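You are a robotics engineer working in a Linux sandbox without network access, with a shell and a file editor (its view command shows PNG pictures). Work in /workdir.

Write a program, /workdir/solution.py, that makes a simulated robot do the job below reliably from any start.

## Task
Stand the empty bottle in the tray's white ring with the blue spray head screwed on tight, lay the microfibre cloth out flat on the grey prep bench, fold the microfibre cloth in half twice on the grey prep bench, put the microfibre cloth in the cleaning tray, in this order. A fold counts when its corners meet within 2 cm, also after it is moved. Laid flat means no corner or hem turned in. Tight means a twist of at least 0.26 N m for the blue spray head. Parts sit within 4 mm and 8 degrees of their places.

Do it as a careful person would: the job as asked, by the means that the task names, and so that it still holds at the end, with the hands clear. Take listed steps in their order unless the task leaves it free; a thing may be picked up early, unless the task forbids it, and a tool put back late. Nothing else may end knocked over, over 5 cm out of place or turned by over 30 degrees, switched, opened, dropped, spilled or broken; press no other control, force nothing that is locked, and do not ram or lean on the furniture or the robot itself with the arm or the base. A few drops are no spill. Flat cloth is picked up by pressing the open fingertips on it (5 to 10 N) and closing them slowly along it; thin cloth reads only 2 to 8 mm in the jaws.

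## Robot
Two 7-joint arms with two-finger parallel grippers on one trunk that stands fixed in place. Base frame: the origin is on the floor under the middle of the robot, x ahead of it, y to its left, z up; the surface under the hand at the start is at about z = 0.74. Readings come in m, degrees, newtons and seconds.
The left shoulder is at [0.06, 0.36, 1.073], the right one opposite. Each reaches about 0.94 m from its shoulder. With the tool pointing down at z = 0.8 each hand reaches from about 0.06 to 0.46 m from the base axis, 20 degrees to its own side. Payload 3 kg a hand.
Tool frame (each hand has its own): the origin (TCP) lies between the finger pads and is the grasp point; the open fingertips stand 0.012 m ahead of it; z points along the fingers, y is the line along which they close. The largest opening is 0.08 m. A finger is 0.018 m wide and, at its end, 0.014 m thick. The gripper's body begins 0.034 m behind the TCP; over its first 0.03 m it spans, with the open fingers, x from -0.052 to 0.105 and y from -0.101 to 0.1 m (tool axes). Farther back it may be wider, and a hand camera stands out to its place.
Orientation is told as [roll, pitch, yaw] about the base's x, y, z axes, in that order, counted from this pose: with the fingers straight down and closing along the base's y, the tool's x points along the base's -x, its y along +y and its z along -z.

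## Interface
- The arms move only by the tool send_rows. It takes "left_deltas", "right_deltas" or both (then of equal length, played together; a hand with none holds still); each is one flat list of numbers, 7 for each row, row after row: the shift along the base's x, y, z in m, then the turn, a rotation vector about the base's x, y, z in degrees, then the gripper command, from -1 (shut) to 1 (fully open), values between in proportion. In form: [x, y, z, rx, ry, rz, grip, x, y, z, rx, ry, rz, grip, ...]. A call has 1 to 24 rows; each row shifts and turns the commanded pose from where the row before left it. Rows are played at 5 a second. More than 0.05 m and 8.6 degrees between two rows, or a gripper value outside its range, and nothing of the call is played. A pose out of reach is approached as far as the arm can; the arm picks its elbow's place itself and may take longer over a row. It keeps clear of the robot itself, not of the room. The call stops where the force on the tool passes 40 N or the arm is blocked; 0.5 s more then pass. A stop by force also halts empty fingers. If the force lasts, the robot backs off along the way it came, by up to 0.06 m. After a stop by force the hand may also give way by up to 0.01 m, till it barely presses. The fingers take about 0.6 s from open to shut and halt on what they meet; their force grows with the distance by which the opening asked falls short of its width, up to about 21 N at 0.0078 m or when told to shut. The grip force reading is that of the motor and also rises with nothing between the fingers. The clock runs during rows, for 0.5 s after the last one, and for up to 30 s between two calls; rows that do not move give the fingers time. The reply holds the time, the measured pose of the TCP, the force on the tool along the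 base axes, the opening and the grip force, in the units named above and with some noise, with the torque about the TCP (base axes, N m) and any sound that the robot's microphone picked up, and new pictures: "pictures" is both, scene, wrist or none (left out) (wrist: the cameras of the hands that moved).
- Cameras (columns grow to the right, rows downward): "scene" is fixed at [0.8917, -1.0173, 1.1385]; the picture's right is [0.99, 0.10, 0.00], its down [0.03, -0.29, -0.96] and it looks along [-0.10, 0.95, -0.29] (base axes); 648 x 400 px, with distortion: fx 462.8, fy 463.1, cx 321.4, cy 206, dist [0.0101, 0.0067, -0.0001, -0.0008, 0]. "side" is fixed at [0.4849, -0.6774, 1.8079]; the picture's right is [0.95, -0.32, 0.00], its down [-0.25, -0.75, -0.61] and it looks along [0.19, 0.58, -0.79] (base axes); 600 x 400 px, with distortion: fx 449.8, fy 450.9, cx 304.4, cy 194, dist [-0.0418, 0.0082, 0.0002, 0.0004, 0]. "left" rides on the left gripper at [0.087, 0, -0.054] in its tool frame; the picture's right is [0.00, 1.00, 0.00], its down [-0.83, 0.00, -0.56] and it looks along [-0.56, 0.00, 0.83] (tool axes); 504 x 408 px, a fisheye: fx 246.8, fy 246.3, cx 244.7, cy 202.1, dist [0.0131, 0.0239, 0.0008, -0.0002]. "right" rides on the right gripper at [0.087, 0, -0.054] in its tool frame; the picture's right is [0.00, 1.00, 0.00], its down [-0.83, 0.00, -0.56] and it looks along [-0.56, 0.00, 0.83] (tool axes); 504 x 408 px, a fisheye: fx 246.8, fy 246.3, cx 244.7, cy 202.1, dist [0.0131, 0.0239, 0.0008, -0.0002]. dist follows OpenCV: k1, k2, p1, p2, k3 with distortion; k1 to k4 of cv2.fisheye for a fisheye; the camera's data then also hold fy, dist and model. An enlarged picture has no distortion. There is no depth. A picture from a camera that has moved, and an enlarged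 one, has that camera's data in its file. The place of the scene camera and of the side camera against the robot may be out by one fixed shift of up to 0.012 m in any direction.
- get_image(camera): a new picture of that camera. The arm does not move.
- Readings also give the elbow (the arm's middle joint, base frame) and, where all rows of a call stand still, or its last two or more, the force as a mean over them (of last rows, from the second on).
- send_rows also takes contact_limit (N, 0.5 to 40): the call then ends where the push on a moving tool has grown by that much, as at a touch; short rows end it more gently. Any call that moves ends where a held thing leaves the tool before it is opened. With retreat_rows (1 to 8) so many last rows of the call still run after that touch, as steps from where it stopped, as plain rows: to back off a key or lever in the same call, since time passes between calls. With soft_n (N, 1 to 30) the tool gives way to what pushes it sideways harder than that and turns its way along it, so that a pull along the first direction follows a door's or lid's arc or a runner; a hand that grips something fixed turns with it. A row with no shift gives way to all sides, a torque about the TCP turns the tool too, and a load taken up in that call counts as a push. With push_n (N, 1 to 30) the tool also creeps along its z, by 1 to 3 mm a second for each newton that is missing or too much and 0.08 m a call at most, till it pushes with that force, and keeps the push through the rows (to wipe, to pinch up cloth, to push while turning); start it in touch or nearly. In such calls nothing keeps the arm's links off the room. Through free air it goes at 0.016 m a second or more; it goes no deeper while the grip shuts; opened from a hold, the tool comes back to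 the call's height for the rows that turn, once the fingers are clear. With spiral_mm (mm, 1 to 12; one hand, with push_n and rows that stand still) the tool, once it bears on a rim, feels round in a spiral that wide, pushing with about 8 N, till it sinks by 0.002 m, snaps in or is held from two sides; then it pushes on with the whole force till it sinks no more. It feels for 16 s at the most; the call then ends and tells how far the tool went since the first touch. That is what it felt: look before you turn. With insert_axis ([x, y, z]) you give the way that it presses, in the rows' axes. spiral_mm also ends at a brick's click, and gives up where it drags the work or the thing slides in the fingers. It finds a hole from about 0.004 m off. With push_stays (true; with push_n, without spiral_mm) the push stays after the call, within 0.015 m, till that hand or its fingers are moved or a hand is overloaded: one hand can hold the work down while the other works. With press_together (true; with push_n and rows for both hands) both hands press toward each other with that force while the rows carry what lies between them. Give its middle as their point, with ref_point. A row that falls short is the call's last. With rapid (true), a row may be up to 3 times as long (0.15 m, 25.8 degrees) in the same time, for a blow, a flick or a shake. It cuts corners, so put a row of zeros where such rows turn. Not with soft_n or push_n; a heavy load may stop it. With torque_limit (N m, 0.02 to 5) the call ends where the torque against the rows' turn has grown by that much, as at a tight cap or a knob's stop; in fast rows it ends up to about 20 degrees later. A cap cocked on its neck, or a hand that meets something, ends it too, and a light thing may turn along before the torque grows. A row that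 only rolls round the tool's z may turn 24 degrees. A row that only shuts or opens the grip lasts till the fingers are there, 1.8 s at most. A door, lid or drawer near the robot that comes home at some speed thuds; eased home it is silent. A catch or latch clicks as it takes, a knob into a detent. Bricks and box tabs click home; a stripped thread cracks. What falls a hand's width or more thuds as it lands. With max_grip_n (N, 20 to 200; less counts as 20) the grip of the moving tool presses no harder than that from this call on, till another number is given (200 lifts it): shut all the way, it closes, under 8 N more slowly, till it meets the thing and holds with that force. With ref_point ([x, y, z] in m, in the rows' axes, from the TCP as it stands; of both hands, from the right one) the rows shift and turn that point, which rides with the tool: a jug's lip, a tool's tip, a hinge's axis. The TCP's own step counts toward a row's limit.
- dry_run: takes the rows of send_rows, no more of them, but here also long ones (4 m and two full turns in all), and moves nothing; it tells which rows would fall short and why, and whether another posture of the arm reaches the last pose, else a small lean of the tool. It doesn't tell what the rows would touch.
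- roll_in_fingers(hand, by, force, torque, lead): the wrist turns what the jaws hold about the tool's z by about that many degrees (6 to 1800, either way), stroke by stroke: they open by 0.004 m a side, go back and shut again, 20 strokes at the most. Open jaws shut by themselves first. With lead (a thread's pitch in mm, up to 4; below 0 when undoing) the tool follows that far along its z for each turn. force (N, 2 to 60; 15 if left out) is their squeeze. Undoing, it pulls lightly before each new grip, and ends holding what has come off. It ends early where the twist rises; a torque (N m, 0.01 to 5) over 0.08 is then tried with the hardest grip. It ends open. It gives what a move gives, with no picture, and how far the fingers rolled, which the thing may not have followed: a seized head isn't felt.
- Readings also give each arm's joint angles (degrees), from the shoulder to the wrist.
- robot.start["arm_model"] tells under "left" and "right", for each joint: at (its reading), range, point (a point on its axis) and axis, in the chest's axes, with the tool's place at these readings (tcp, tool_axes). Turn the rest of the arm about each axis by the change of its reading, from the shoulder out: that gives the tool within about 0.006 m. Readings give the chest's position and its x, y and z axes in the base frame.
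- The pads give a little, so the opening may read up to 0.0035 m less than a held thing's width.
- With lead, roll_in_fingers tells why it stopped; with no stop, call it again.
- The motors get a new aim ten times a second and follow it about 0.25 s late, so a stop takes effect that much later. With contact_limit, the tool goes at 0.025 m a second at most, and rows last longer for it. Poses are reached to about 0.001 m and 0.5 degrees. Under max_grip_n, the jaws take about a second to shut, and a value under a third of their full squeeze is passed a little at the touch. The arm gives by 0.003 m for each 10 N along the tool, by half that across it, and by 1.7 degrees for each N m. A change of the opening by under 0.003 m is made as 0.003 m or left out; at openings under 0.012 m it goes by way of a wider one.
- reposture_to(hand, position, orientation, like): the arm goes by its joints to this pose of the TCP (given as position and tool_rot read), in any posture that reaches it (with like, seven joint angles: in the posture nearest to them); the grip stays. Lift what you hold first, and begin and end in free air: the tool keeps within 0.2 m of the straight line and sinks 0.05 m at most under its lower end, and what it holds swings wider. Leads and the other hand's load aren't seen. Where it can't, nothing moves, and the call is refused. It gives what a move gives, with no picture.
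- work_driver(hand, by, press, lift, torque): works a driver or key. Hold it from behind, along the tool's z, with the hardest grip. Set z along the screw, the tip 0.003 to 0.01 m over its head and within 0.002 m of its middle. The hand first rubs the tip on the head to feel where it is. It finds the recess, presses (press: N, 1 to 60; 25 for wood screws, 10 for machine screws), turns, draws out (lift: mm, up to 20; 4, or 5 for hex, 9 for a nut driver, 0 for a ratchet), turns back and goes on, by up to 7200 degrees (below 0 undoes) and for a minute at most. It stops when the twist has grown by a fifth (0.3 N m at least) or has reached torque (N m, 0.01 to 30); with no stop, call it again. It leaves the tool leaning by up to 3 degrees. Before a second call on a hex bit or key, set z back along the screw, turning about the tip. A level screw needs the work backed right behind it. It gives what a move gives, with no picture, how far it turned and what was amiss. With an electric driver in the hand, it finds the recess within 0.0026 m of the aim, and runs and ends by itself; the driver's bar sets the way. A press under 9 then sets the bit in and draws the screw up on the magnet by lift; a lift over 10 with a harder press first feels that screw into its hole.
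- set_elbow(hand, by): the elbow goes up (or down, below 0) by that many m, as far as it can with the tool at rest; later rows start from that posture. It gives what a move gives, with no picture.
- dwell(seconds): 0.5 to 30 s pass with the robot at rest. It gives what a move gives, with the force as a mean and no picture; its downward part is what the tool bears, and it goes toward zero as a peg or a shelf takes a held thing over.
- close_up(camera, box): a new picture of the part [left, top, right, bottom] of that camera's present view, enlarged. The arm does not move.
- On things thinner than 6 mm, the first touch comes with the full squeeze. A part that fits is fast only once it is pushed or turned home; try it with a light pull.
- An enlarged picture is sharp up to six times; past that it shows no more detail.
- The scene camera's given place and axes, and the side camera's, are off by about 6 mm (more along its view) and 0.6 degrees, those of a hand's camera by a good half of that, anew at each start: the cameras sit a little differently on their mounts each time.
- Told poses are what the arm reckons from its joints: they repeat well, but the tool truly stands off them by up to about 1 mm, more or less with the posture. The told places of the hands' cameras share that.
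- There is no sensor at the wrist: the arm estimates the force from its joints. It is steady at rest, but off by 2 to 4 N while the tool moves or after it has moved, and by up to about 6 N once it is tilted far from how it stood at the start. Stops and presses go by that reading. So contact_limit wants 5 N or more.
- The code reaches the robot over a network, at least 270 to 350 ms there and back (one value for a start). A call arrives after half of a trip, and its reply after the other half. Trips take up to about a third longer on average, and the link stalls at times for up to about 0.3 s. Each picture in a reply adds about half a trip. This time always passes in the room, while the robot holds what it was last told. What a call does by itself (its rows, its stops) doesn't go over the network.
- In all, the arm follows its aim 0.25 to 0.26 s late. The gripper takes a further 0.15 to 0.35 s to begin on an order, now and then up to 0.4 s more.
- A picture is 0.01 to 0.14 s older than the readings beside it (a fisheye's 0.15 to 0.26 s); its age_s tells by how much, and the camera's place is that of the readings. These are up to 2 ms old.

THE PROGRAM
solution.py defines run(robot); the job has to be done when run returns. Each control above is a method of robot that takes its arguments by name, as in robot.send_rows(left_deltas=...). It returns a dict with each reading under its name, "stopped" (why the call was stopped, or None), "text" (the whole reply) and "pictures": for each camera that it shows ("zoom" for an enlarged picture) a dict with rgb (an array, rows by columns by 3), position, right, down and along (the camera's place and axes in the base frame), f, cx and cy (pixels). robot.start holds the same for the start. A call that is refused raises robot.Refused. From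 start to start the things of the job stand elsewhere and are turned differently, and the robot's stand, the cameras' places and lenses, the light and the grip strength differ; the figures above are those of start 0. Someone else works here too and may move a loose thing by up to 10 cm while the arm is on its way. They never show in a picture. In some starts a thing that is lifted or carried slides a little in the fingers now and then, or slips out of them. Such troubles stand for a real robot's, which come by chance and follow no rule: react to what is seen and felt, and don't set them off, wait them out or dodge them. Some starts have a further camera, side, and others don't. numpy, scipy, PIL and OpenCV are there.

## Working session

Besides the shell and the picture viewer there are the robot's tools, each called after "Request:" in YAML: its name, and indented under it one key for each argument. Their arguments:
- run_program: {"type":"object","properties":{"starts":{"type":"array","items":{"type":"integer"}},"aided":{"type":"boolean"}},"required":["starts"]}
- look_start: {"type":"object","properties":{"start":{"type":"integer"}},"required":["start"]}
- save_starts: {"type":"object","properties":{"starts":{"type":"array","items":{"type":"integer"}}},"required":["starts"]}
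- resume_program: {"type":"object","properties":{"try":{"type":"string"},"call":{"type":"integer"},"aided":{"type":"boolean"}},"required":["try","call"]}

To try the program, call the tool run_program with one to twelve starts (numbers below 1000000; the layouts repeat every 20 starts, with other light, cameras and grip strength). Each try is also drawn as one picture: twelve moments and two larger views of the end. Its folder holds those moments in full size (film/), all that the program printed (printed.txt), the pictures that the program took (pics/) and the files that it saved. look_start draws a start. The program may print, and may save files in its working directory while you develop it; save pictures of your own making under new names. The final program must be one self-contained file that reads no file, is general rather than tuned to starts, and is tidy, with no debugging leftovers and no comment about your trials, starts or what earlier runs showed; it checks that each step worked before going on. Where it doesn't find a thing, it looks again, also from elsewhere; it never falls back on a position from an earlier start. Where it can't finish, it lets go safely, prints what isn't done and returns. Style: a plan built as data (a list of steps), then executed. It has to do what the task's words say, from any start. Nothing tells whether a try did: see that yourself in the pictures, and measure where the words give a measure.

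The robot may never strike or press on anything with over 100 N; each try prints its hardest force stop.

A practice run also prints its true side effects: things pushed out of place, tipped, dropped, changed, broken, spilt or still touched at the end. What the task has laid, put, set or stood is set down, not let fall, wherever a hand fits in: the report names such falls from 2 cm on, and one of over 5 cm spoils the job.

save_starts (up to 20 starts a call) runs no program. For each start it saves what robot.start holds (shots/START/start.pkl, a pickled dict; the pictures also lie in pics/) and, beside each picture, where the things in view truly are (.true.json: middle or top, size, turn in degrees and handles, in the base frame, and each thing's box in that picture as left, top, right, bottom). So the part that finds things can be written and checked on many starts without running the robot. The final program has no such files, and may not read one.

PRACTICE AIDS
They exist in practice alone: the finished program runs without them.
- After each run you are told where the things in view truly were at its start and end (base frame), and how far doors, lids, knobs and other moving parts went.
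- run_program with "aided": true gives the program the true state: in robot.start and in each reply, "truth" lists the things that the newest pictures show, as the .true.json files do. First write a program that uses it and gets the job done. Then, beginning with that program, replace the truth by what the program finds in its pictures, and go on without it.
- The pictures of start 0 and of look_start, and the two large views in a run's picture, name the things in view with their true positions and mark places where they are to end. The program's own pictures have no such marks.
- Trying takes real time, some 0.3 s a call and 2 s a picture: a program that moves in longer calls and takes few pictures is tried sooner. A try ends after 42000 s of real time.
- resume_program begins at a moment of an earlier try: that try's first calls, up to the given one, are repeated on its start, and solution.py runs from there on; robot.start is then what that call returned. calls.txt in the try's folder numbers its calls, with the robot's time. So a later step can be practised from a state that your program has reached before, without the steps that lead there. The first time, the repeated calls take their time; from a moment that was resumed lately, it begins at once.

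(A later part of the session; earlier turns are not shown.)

```bash
cd /workdir; ls; ls runs | tail -20; wc -l src/*.py solution.py; cat dev/v.py
```

```text
dev
pics
runs
shots
solution.py
src
start0
view
030_start124
030_start125
030_start126
030_start127
030_start128
030_start129
030_start130
030_start131
031_start132
031_start133
031_start134
031_start135
031_start136
031_start137
031_start138
031_start139
031_start140
031_start141
031_start142
031_start143
   219 src/a_geom.py
   252 src/b_see.py
   249 src/c_body.py
   396 src/d_bottle.py
   490 src/e_cloth.py
    89 src/f_plan.py
  1850 solution.py
  3545 total
_CAP = 360
_V = (_S % 3, _S % 4, _S // 3 % 4)
HEM_PINCH, FOLD_AT, FOLD_END = [(Pinch(0.008, 0.04, 0.757, 6, 3), 0.03, 0.01), (Pinch(0.005, 0.034, 0.757, 6, 4), 0.018, 0.008), (Pinch(0.025, 0.038, 0.757, 7, 0), 0.03, 0.018)][_V[0]]
EDGE_PINCH, REFOLD_TILT = [(Pinch(0.012, 0.046, 0.757, 8, 10, -180), 0), (Pinch(0.012, 0.046, 0.757, 8, 10, -180), 25), (Pinch(0.018, 0.046, 0.757, 8, 10, -180), 25), (Pinch(0.010, 0.04, 0.757, 8, 8, -180), 25)][_V[1]]
STOW_HEIGHT, STOW_TILT = [(0.795, 0), (0.825, 30), (0.85, 0), (0.85, 40)][_V[2]]
_SLIDE = _S % 6 != 5
```

```bash
cd /workdir; cat src/e_cloth.py
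```

```text
# ---------------------------------------------------------------- handling cloth

# How a piece of cloth is pinched: how far inside its edge, how wide the fingers start, the height of the tool,
# the push in newtons, the tilt that lets the outer finger down to the bench beside the edge, and a yaw to prefer.
Pinch = namedtuple('Pinch', 'inset opening height push tilt yaw', defaults=(None,))
# Where it is pinched: a tip of its outline, the offset from there along the edge, and the way out over that edge.
Hold = namedtuple('Hold', 'tip offset outward')
TIP_PINCH = Pinch(0.013, 0.044, 0.757, 6, 3)
DEEP_PINCH = Pinch(0.034, 0.05, 0.757, 7, 0)
HEM_PINCH = Pinch(0.008, 0.04, 0.757, 6, 3)
EDGE_PINCH = Pinch(0.012, 0.046, 0.757, 8, 10, -180)
SPINE_PINCH = Pinch(0.015, 0.06, 0.762, 8, 5)
LOOK_HEIGHT = 0.87
CORNER_INSET = 0.012
FOLD_AT, FOLD_SHORT, FOLD_SHIFT, FOLD_END = 0.03, 0.002, 0.0, 0.01
REFOLD_AT, REFOLD_SHORT, REFOLD_SHIFT, REFOLD_TILT = 0.07, 0.012, 0.003, 25
STOW_HEIGHT, STOW_TILT = 0.82, 30
ABREAST = {'left': -90, 'right': 90}


def see_cloth(job, near, height=0.36):
    """Looks down on the cloth until the whole of it is in view."""
    for attempt in range(4):
        hand = 'left' if near[1] > -0.06 else 'right'
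        yaw = -90 if hand == 'left' else 90
        travel_alone(job, **{hand: overlooking(hand, near, height, yaw if attempt % 2 == 0 else yaw / 4)})
        job.cloth = cloth_in(job.body.picture(hand), near, 0.32)
        if job.cloth and job.cloth.whole:
            return job.cloth
        near, height = (job.cloth or find_cloth(job)).middle, 0.42
    raise Trouble('the cloth cannot be seen as a whole')


def find_cloth(job):
    def largest(pictures):
        found = [cloth_in(picture, np.array([0.55, 0.1]), np.array([0.4, 0.62])) for picture in pictures if picture.fisheye]
        return [max(filter(None, found), key=lambda cloth: cloth.spread, default=None)]

    return search(job, 'the cloth', largest)[0]


def pinch_pose(job, hand, hold, pinch):
    """The pose in which a hand can pinch there, its fingers closing across the edge; None if there is none."""
    outward = hold.outward
    place = at(hold.tip + hold.offset + outward * (TIPS_AHEAD * np.sin(np.radians(pinch.tilt)) - pinch.inset), pinch.height)
    handy = yaw_closing_along(hand, place, outward) if pinch.yaw is None else nearest_turn(bearing(outward) + 90, pinch.yaw, 180)
    excess, way = beyond_reach(hand, place + WRIST_BEHIND_TOOL * (UP + at(outward, 0) * np.sin(np.radians(pinch.tilt))))
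    sideways = leftward(outward) * np.sign(leftward(outward) @ way or 1)
    lean = np.degrees(excess / WRIST_BEHIND_TOOL / max(0.3, sideways @ way)) if excess > 0 else 0
    if lean > 18 or excess < -0.04 or place[0] < job.edge + 0.01:
        return None
    place[2] += 0.03 * np.sin(np.radians(pinch.tilt)) + 0.008 * np.sin(np.radians(lean))
    for yaw in (handy, handy - 180, handy + 180):
        frame = turned(at(-leftward(sideways) * lean + leftward(outward) * pinch.tilt, 0)) @ pointing_down(yaw)
        if abs(yaw - middle_yaw(hand, place)) < 150 and job.body.clearance(place, frame) > 0.015:
            return To(place, frame)
    return None


def pinch_poses(job, holds, pinch):
    poses = {hand: pinch_pose(job, hand, hold, pinch) for hand, hold in holds.items()}
    if not all(poses.values()):
        raise Trouble('the cloth lies where a hand cannot take it')
    return poses


def can_pinch(job, holds, pinch):
    return all(pinch_pose(job, hand, hold, pinch) for hand, hold in holds.items())


def close_on_cloth(job, holds, pinch):
    """Presses the open fingertips on the cloth and shuts them slowly."""
    body = job.body
    body.move(step=0.03, **{hand: [To(pose.place + 0.07 * UP, pose.frame, pinch.opening), To(pose.place + 0.012 * UP), wait(1),
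                                   To(pose.place, rows=3), wait(1)] for hand, pose in pinch_poses(job, holds, pinch).items()})
    sink = 0.002 * UP * (pinch.tilt > 3)
    job.carried.update(dict.fromkeys(holds, 'cloth'))
    if body.move(push_n=pinch.push, may_stop=True,
                 **{hand: [wait(2), To(body.aim(hand)[0] - sink, opening=SHUT, rows=5, ramp=True), wait(2)] for hand in holds}):
        body.move(**{hand: To(opening=SHUT, rows=4) for hand in holds})


def pinch_cloth(job, holds, pinch):
    """Pinches the cloth with one hand or both, after a look from close by. A hand that misses takes more cloth next time.

    Returns the holds as they were found to be.
    """
    body, holds, missing = job.body, dict(holds), list(holds)
    wider = pinch._replace(inset=pinch.inset + 0.005, opening=pinch.opening + 0.006, tilt=max(pinch.tilt, 5))
    for attempt, pinch in enumerate((pinch, wider, DEEP_PINCH._replace(height=pinch.height, yaw=pinch.yaw))):
        poses = pinch_poses(job, {hand: holds[hand] for hand in missing}, pinch)
        travel_alone(job, **{hand: To(at(pose.place, LOOK_HEIGHT), pose.frame, OPEN) for hand, pose in poses.items()})
        for hand in missing:
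            holds[hand] = holds[hand]._replace(tip=see_tip(job, hand, holds[hand].tip, 0.04 if attempt else 0.022))
        close_on_cloth(job, {hand: holds[hand] for hand in missing}, pinch)
        missing = [hand for hand in missing if body.width(hand) < 0.001]
        if not missing:
            return holds
        body.move(**{hand: To(body.place(hand) + 0.02 * UP) for hand in missing})
    raise Trouble('the cloth does not come between the fingers')


def tip_in(picture, near, within):
    part = cloth_in(picture, near, within + 0.05)
    tip = part and part.tip_near(near, within)
    if not tip:
        raise Trouble('the cloth is not where it was')
    return tip.place


def see_tip(job, hand, near, within):
    return tip_in(job.body.picture(hand), near, within)


def check_cloth_held(job):
    for hand in job.carried:
        if job.body.width(hand) < 0.001:
            raise Trouble(f'the {hand} hand has no hold of the cloth')


def release_cloth(job, hands, opening=0.03):
    """Opens the fingers a little, draws them straight back and rises."""
    backs = {hand: job.body.aim(hand)[0] - 0.03 * job.body.aim(hand)[1][:, 2] for hand in hands}
    job.body.move(**{hand: [To(opening=opening, rows=4), To(back), To(back + 0.08 * UP)] for hand, back in backs.items()})
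    for hand in hands:
        job.carried.pop(hand, None)


def abreast(x, y, z, span, yaws=ABREAST, splay=0, **details):
    """Waypoints for both hands side by side, a span apart, with the wrists splayed by an angle."""
    return [tilted(leaning(hand, at([x, y] + OWN_SIDE[hand] * span / 2, z), yaws[hand], **details), OWN_SIDE[hand], splay)
            for hand in HANDS]


def move_both(job, pairs, step):
    job.body.move(left=[pair[0] for pair in pairs], right=[pair[1] for pair in pairs], step=step)
    check_cloth_held(job)


def tray_side(job):
    """The y at which the tray begins."""
    return job.tray.middle[1] - TRAY_HALF @ np.abs(job.tray.along[::-1])


def laying_place(job):
    """The middle of the near hem of the cloth laid out between the stand and the tray."""
    y = min(job.stand[1] + 0.275, tray_side(job) - 0.165)
    return np.array([max(job.edge + 0.025, 0.37), y])


# ---------------------------------------------------------------- laying the cloth flat

def is_flat(cloth):
    return (cloth.depth > CLOTH_LENGTH - 0.011 and cloth.breadth > CLOTH_WIDTH - 0.008 and cloth.spread > 0.95
            and np.linalg.norm(cloth.corners - cloth.box, axis=1).max() < 0.012)


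def corner_holds(cloth, far, inset):
    """How both hands take the near or the far hem of the spread cloth, this far from its corners."""
    corners = cloth.corners[2:] if far else cloth.corners[:2]
    across = unit(corners[0] - corners[1])
    outward = leftward(across) * (-1 if far else 1)
    return {hand: Hold(corner, -side * across * inset, outward) for hand, corner, side in zip(HANDS, corners, (1, -1))}


def can_take_abreast(job, holds):
    """Whether both hands can pinch there with their cameras to the outside."""
    return can_pinch(job, holds, TIP_PINCH) and all(abs(yaw_of(hand, *pose[:2]) - ABREAST[hand]) < 50
                                                    for hand, pose in pinch_poses(job, holds, TIP_PINCH).items())


def best_hem(job, cloth):
    """The holds on the short hem whose corners lie most open, if the cloth is spread well enough to have one."""
    if cloth.spread < 0.6 or cloth.depth < cloth.breadth or abs(bearing(cloth.away)) > 40:
        return None
    choices = []
    for far in (False, True):
        holds = corner_holds(cloth, far, CORNER_INSET)
        tips = [cloth.tip_near(hold.tip, 0.01) for hold in holds.values()]
        span = distance(holds['left'].tip, holds['right'].tip)
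        if all(tips) and 0.2 < span < 0.275 and can_take_abreast(job, holds):
            flaw = sum(max(abs(tip.angle - 92) - 12, 0) for tip in tips) + 1000 * max(CLOTH_WIDTH - 0.008 - span, 0)
            choices.append((flaw + 5 * far, far, holds))
    return min(choices)[2] if choices else None


def lay_down(job, span):
    """Lets the cloth hang from two corners of a short hem and draws it out over the bench."""
    x, y = laying_place(job)
    far = x + CLOTH_LENGTH - 0.023
    slack = min(distance(job.body.place('left'), job.body.place('right')), span)
    move_both(job, [abreast(x - 0.05, y, 1.11, slack), [wait(1)] * 2], step=0.05)
    if job.body.move(contact_limit=8, may_stop=True, **dict(zip(HANDS, abreast(x - 0.05, y, 1.11, span)))):
        span = slack
    move_both(job, [abreast(x - 0.05, y, 1.085, span), abreast(x - 0.01, y, 1.045, span, step=0.03),
                    abreast(far - 0.07, y, 0.81, span), abreast(far, y, 0.768, span, step=0.03)], step=0.04)
    release_cloth(job, HANDS, 0.025)
    return see_cloth(job, np.array([x + CLOTH_LENGTH / 2, y]))


def lay_by_hem(job, holds):
    body = job.body
    pinch_cloth(job, holds, TIP_PINCH)
    span = min(distance(body.place('left'), body.place('right')) - 0.004, CLOTH_WIDTH - 0.036)
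    x, y = laying_place(job)
    middle = (body.place('left') + body.place('right')) / 2
    inward = np.sign(x + CLOTH_LENGTH / 2 - middle[0])
    move_both(job, [[To(body.place(hand) + [0.02 * inward, 0, 0.05], rows=2) for hand in HANDS],
                    abreast(middle[0] + 0.08 * inward, (middle[1] + y) / 2, 1.0, span)], step=0.05)
    return lay_down(job, span)


def tip_hold(job, hand, tips):
    """How a hand takes the first of these tips that it can get at: along its middle line, or as near to that as there is room."""
    for tip in tips:
        for turn in (0, 20, -20, 40, -40):
            outward = heading(bearing(tip.outward) + turn)
            holds = {hand: Hold(tip.place, (outward - tip.outward) * TIP_PINCH.inset, outward)}
            if can_pinch(job, holds, TIP_PINCH):
                return holds
    return None


def take_tip(job, hand, tips):
    holds = tip_hold(job, hand, tips)
    if not holds:
        raise Trouble('no corner of the cloth can be taken')
    pinch_cloth(job, holds, TIP_PINCH)


def fetch_cloth(job, tips):
    """The left hand brings the cloth to where the right one can take it."""
    take_tip(job, 'left', tips)
    here, (x, y), yaw = job.body.place('left'), laying_place(job), job.body.yaw('left')
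    path = [at(here, 0.85), ((here[0] + x) / 2, (here[1] + y) / 2, 1.05), (x + 0.06, y, 1.05), (x + 0.06, y - 0.15, 0.78)]
    job.body.move(left=[leaning('left', np.array(place), yaw) for place in path], step=0.04)
    release_cloth(job, ['left'])
    return see_cloth(job, np.array([x + 0.06, y - 0.03]))


def trail_from_right_hand(job):
    """Hangs the cloth from the right hand and trails it out, which shows the corner farthest from the one held."""
    body = job.body
    x, y = min(max(job.edge + 0.13, 0.38), job.stand[0] - 0.11), job.stand[1] - 0.26
    here = body.place('right')
    yaw = nearest_turn(0, body.yaw('right'), 180)
    path = [(here[0], here[1], 0.81), (x, (2 * here[1] + y + 0.58) / 3, 1.03), (x, y + 0.58, 1.19)]
    travel_alone(job)
    body.move(right=[leaning('right', np.array(place), yaw) for place in path] + [wait(3)], step=0.05)
    path = [(x, y + 0.57, 1.165), (x, y + 0.47, 1.115), (x, y + 0.14, 0.82), (x, y, 0.775)]
    body.move(right=[leaning('right', np.array(place), yaw) for place in path], step=0.04)
    check_cloth_held(job)
    spot = np.array([x + 0.03, y + 0.3])
    travel_alone(job, left=overlooking('left', spot, 0.36, -20))
    job.cloth = cloth_in(body.picture('left'), spot, 0.3)
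    if not job.cloth:
        raise Trouble('the cloth is not to be seen')
    held = body.place('right')[:2]
    return sorted((tip for tip in job.cloth.tips if distance(tip.place, held) > 0.15), key=lambda tip: -distance(tip.place, held))


def find_diagonal(job, tips):
    """Takes one tip after another in the right hand until the opposite corner shows, and takes that in the left."""
    for attempt in range(9):
        if tips:
            take_tip(job, 'right', tips)
        tips = trail_from_right_hand(job)
        reach = distance(tips[0].place, job.body.place('right')[:2]) if tips else 0
        if reach > 0.36 and tip_hold(job, 'left', tips[:1]):
            return take_tip(job, 'left', tips[:1])
        if tip_hold(job, 'right', tips) and (tips[0].angle < 85 or reach < 0.3 or attempt % 2):
            release_cloth(job, ['right'])
            tips = tips[attempt % 3 // 2:] + tips
        else:
            tips = []
    raise Trouble('the cloth does not hang open')


def lay_doubled(job):
    """Lays the cloth down doubled on the diagonal between the hands, its other two corners pointing away from the robot."""
    body = job.body
    yaws = {hand: nearest_turn(0, body.yaw(hand), 180) for hand in HANDS}
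    start = (body.place('left') + body.place('right')) / 2
    x, y = min(max(job.edge + 0.04, 0.36), job.stand[0] - 0.21), min(job.stand[1] + 0.19, tray_side(job) - 0.235)
    ends = {'left': np.array([max(x, 0.41), y + 0.187]), 'right': np.array([x, y - 0.187])}

    def over_ends(ahead, z):
        return [leaning(hand, at(ends[hand] + [ahead, 0], z), yaws[hand]) for hand in HANDS]

    move_both(job, [abreast(start[0], start[1], 0.82, 0.36, yaws), abreast(start[0], (start[1] + y) / 2, 1.0, 0.38, yaws),
                    over_ends(0.21, 0.99), [wait(2)] * 2], step=0.05)
    move_both(job, [over_ends(0.2, 0.95), over_ends(0.09, 0.83), over_ends(0, 0.77)], step=0.035)
    return ends


def take_short_hem(job, ends):
    """Of the doubled cloth, one hand keeps an end and the other takes the free corner that lies a short hem from it."""
    body = job.body
    release_cloth(job, ['right'])
    spot = (ends['left'] + ends['right']) / 2 + [0.1, -0.02]
    travel_alone(job, right=overlooking('right', spot, 0.38, 30))
    job.cloth = cloth_in(body.picture('right'), spot, 0.3)
    tips = job.cloth.tips if job.cloth else []
    for keeper, taker in (HANDS, HANDS[::-1]):
        peaks = [tip for tip in tips if tip.wide_angle < 112 and tip.place[0] > ends[keeper][0] + 0.07
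                 and 0.175 < distance(tip.place, ends[keeper]) < min(0.25, distance(tip.place, ends[taker]) - 0.03)]
        if tip_hold(job, taker, peaks):
            break
    else:
        raise Trouble('no corner of the doubled cloth lies free')
    if keeper not in job.carried:
        release_cloth(job, [taker])
        take_tip(job, keeper, [tip for tip in tips if distance(tip.place, ends[keeper]) < 0.06])
    aside = leaning(keeper, at(body.place(keeper), 0.785), bearing(peaks[0].place - ends[keeper]))
    body.move(**{keeper: [To(aside.place), tilted(aside, OWN_SIDE[keeper], 14)]})
    take_tip(job, taker, peaks)


def open_out(job, cloth):
    """From a heap to a short hem in both hands, by way of a diagonal, and from there flat on the bench."""
    body = job.body
    tips = sorted(cloth.tips, key=lambda tip: distance(tip.place, laying_place(job)) + tip.angle / 1500)
    if not tip_hold(job, 'right', tips):
        return fetch_cloth(job, tips)
    find_diagonal(job, tips)
    take_short_hem(job, lay_doubled(job))
    x, y = laying_place(job)
    span = np.clip(distance(body.place('left'), body.place('right')), 0.19, 0.21)
    move_both(job, [[tilted(To(at(body.place(hand), 0.82), pointing_down(body.yaw(hand))), OWN_SIDE[hand], 12) for hand in HANDS],
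                    abreast(x + 0.05, y, 1.0, span, splay=12)], step=0.05)
    return lay_down(job, CLOTH_WIDTH - 0.026)


def lay_flat(job):
    """Lays the cloth by a hem where it shows one; where it shows none, or that keeps failing, opens it out afresh."""
    cloth = see_cloth(job, (job.cloth or find_cloth(job)).middle)
    for _ in range(8):
        near_hem = cloth.corners[:2].mean(0)
        if is_flat(cloth) and distance(near_hem, laying_place(job)) < 0.06 and abs(bearing(cloth.away)) < 12:
            job.lays_by_hem = 0
            return
        holds = best_hem(job, cloth) if job.lays_by_hem < 3 else None
        job.lays_by_hem = job.lays_by_hem + 1 if holds else 0
        cloth = lay_by_hem(job, holds) if holds else open_out(job, cloth)
    raise Trouble('the cloth does not come to lie flat')


# ---------------------------------------------------------------- folding and stowing

def arc(hand, start, end, yaw, rise, stations):
    """Waypoints along the way from start to end, given as (share of the way, share of the rise, extra height)."""
    return [leaning(hand, at(start + (end - start) * way, 0.757 + share * rise + extra), yaw)
            for way, share, extra in stations]


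def is_folded(cloth, depth, breadth):
    return abs(cloth.depth - depth) < 0.03 and abs(cloth.breadth - breadth) < 0.03


def fold_once(job):
    """Both hands carry the near hem over to the far one, whose corners are sighted again from the top of the arc."""
    body, cloth = job.body, job.cloth
    pinch_cloth(job, corner_holds(cloth, False, FOLD_AT), HEM_PINCH)
    starts = {hand: body.tips(hand)[:2] for hand in HANDS}
    yaws = {hand: body.yaw(hand) for hand in HANDS}
    far = dict(zip(HANDS, cloth.corners[2:]))
    rise = 0.135 - HEM_PINCH.inset
    body.move(step=0.035, **{hand: arc(hand, starts[hand], starts[hand] + cloth.away * (CLOTH_LENGTH - 0.05), yaws[hand], rise,
                                       ((0.08, 0, 0.035), (0.3, 0.8, 0), (0.5, 1, 0))) + [wait(1)] for hand in HANDS})
    check_cloth_held(job)
    far = {hand: see_tip(job, hand, far[hand] - 0.015 * cloth.away, 0.035) for hand in HANDS}
    middle, across = (far['left'] + far['right']) / 2, unit(far['left'] - far['right'])
    away = -leftward(across)
    half_span = (starts['left'] - starts['right']) @ across / 2 + 0.001
    paths = {}
    for hand, side in zip(HANDS, (1, -1)):
        overhang = CLOTH_LENGTH - (far[hand] - starts[hand]) @ away
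        end = middle - away * (overhang + FOLD_SHORT) + across * (side * half_span - FOLD_SHIFT)
        paths[hand] = arc(hand, starts[hand], end, nearest_turn(bearing(across), yaws[hand], 180), rise,
                          ((0.7, 0.8, 0), (0.92, 0, 0.025 + FOLD_END), (1, 0, FOLD_END))) + [wait(1)]
    body.move(step=0.035, **paths)
    check_cloth_held(job)
    release_cloth(job, HANDS, 0.025)
    if not is_folded(see_cloth(job, middle - away * CLOTH_LENGTH / 4, 0.3), CLOTH_LENGTH / 2, CLOTH_WIDTH):
        raise Trouble('the corners of the first fold do not meet')


def lift_left_end(job, cloth, pinch):
    """Pinches the left end of the doubled cloth and lifts it half way over. If a layer stays behind, lays it back."""
    body = job.body
    across = unit(cloth.corners[2] - cloth.corners[3])
    corner = pinch_cloth(job, {'left': Hold(cloth.corners[2], leftward(across) * REFOLD_AT, across)}, pinch)['left'].tip
    start = body.tips('left')[:2]
    path = arc('left', start, start - across * (CLOTH_WIDTH - 0.05), body.yaw('left'), 0.102,
               ((0, 0, 0.008), (0.08, 0, 0.032), (0.3, 0.85, 0), (0.5, 1, 0)))
    body.move(left=path[1:] + [wait(1)], step=0.03)
    picture = body.picture('left')
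    spot = corner + 0.012 * (leftward(across) - across)
    if body.width('left') > 0.001 and yellow(Chart(picture, spot - 0.005, spot + 0.005, BENCH, 0.001).rgb).mean() < 0.3:
        return start, (corner - cloth.corners[3]) @ across, picture
    body.move(left=path[-2::-1], step=0.03, may_stop=True)
    release_cloth(job, ['left'], 0.04)
    return None


def fold_again(job):
    """The left hand carries the left end over to the right one, whose far corner is sighted from the top of the arc."""
    body, cloth = job.body, job.cloth
    for deeper in (0, 0.004, 0.008):
        if lifted := lift_left_end(job, cloth, EDGE_PINCH._replace(inset=EDGE_PINCH.inset + deeper)):
            break
        cloth = see_cloth(job, cloth.middle, 0.3)
    else:
        raise Trouble('the lower layer does not come between the fingers')
    start, breadth, picture = lifted
    across = unit(cloth.corners[2] - cloth.corners[3])
    away = -leftward(across)
    corner = tip_in(picture, cloth.corners[3], 0.035)
    overhang = breadth - (start - corner) @ across
    end = corner - away * (REFOLD_AT - REFOLD_SHIFT) + across * (overhang + REFOLD_SHORT)
    path = arc('left', start, end, body.yaw('left'), 0.102, ((0.7, 0.85, 0), (0.92, 0, 0.042), (1, 0, 0.018 + REFOLD_TILT / 5000)))
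    body.move(left=[tilted(goal, -across, REFOLD_TILT * share) for goal, share in zip(path, (0.5, 1, 1))] + [wait(1)], step=0.03)
    check_cloth_held(job)
    release_cloth(job, ['left'], 0.04)
    if not is_folded(see_cloth(job, corner - away * CLOTH_LENGTH / 4 + across * CLOTH_WIDTH / 4, 0.28), CLOTH_LENGTH / 2, CLOTH_WIDTH / 2):
        raise Trouble('the corners of the second fold do not meet')


def pat_corners(job, floor):
    """Presses the four corners of the folded cloth down on each other with the fingertips."""
    cloth, z = job.cloth, floor + 0.0235
    above = leaning('left', at(cloth.box[3] + 0.025 * cloth.across - 0.032 * cloth.away, z + 0.05),
                    nearest_turn(bearing(cloth.across), -90, 180), opening=0.012)
    travel_alone(job, left=above)
    job.body.move(left=[To(at(above.place, z + 0.015)), To(at(above.place, z), rows=3), wait(2), above], may_stop=True)


def lies_in_tray(job):
    along = job.tray.along
    offsets = (job.cloth.outline - job.tray.middle) @ np.stack([along, leftward(along)], 1)
    return (np.abs(offsets) < TRAY_HALF - 0.004).all()


def slide_beside_tray(job):
    """Presses on the folded cloth with the open fingers and slides it along the bench until it is level with its place."""
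    body, cloth = job.body, job.cloth
    along = job.tray.along
    yaw = nearest_turn(bearing(cloth.across), -90, 180)
    start = cloth.middle - 0.015 * cloth.across
    end = start + along * ((job.tray.middle - start) @ along - 0.022)
    travel_alone(job, left=leaning('left', at(start, 0.82), yaw, opening=OPEN))
    body.move(left=[To(at(start, 0.775)), To(at(start, 0.764), rows=2), wait(2),
                    To(at(end, 0.764), pointing_down(nearest_turn(bearing(along) + 90, yaw, 180))), wait(2), To(at(end, 0.83))], step=0.02)
    see_cloth(job, end, 0.28)


def draw_into_tray(job):
    """The left hand draws the folded cloth by its spine over the bench and the rim, and lays it beside the bottle."""
    body, cloth = job.body, job.cloth
    along, across = job.tray.along, leftward(job.tray.along)
    spine_middle = (cloth.box[0] + cloth.box[2]) / 2
    by_rim = (spine_middle - job.tray.middle) @ across > -TRAY_HALF[1] - 0.01
    pinch_cloth(job, {'left': Hold(cloth.corners[0], spine_middle - cloth.corners[0], cloth.across)},
                SPINE_PINCH._replace(height=SPINE_PINCH.height + 0.015 * by_rim))
    start = body.place('left')[:2]
    end = job.tray.middle - along * 0.022 + across * 0.058
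    yaw = nearest_turn(bearing(along), body.yaw('left'), 180)
    path = [(start + 0.005 * cloth.across, body.place('left')[2] + 0.008, 0), (end - across * 0.235, 0.775, 0),
            (end - across * 0.19, STOW_HEIGHT, 1), (end - across * 0.045, STOW_HEIGHT, 1), (end - across * 0.015, 0.79, 0.3), (end, 0.772, 0)]
    if by_rim:
        del path[1:3]
    body.move(left=[tilted(leaning('left', at(place, z), yaw), -across, STOW_TILT * share) for place, z, share in path] + [wait(1)], step=0.03)
    check_cloth_held(job)
    release_cloth(job, ['left'], 0.04)


def stow_cloth(job):
    see_tray(job)
    slide_beside_tray(job)
    near = job.cloth.middle
    for _ in range(3):
        draw_into_tray(job)
        job.cloth = cloth_in(see_tray(job), job.tray.middle, 0.3) or see_cloth(job, near)
        if not is_folded(job.cloth, CLOTH_LENGTH / 2 + 0.01, CLOTH_WIDTH / 2 + 0.01):
            raise Trouble('the cloth has come undone')
        if lies_in_tray(job):
            return
    raise Trouble('the cloth does not come to lie within the tray')
```

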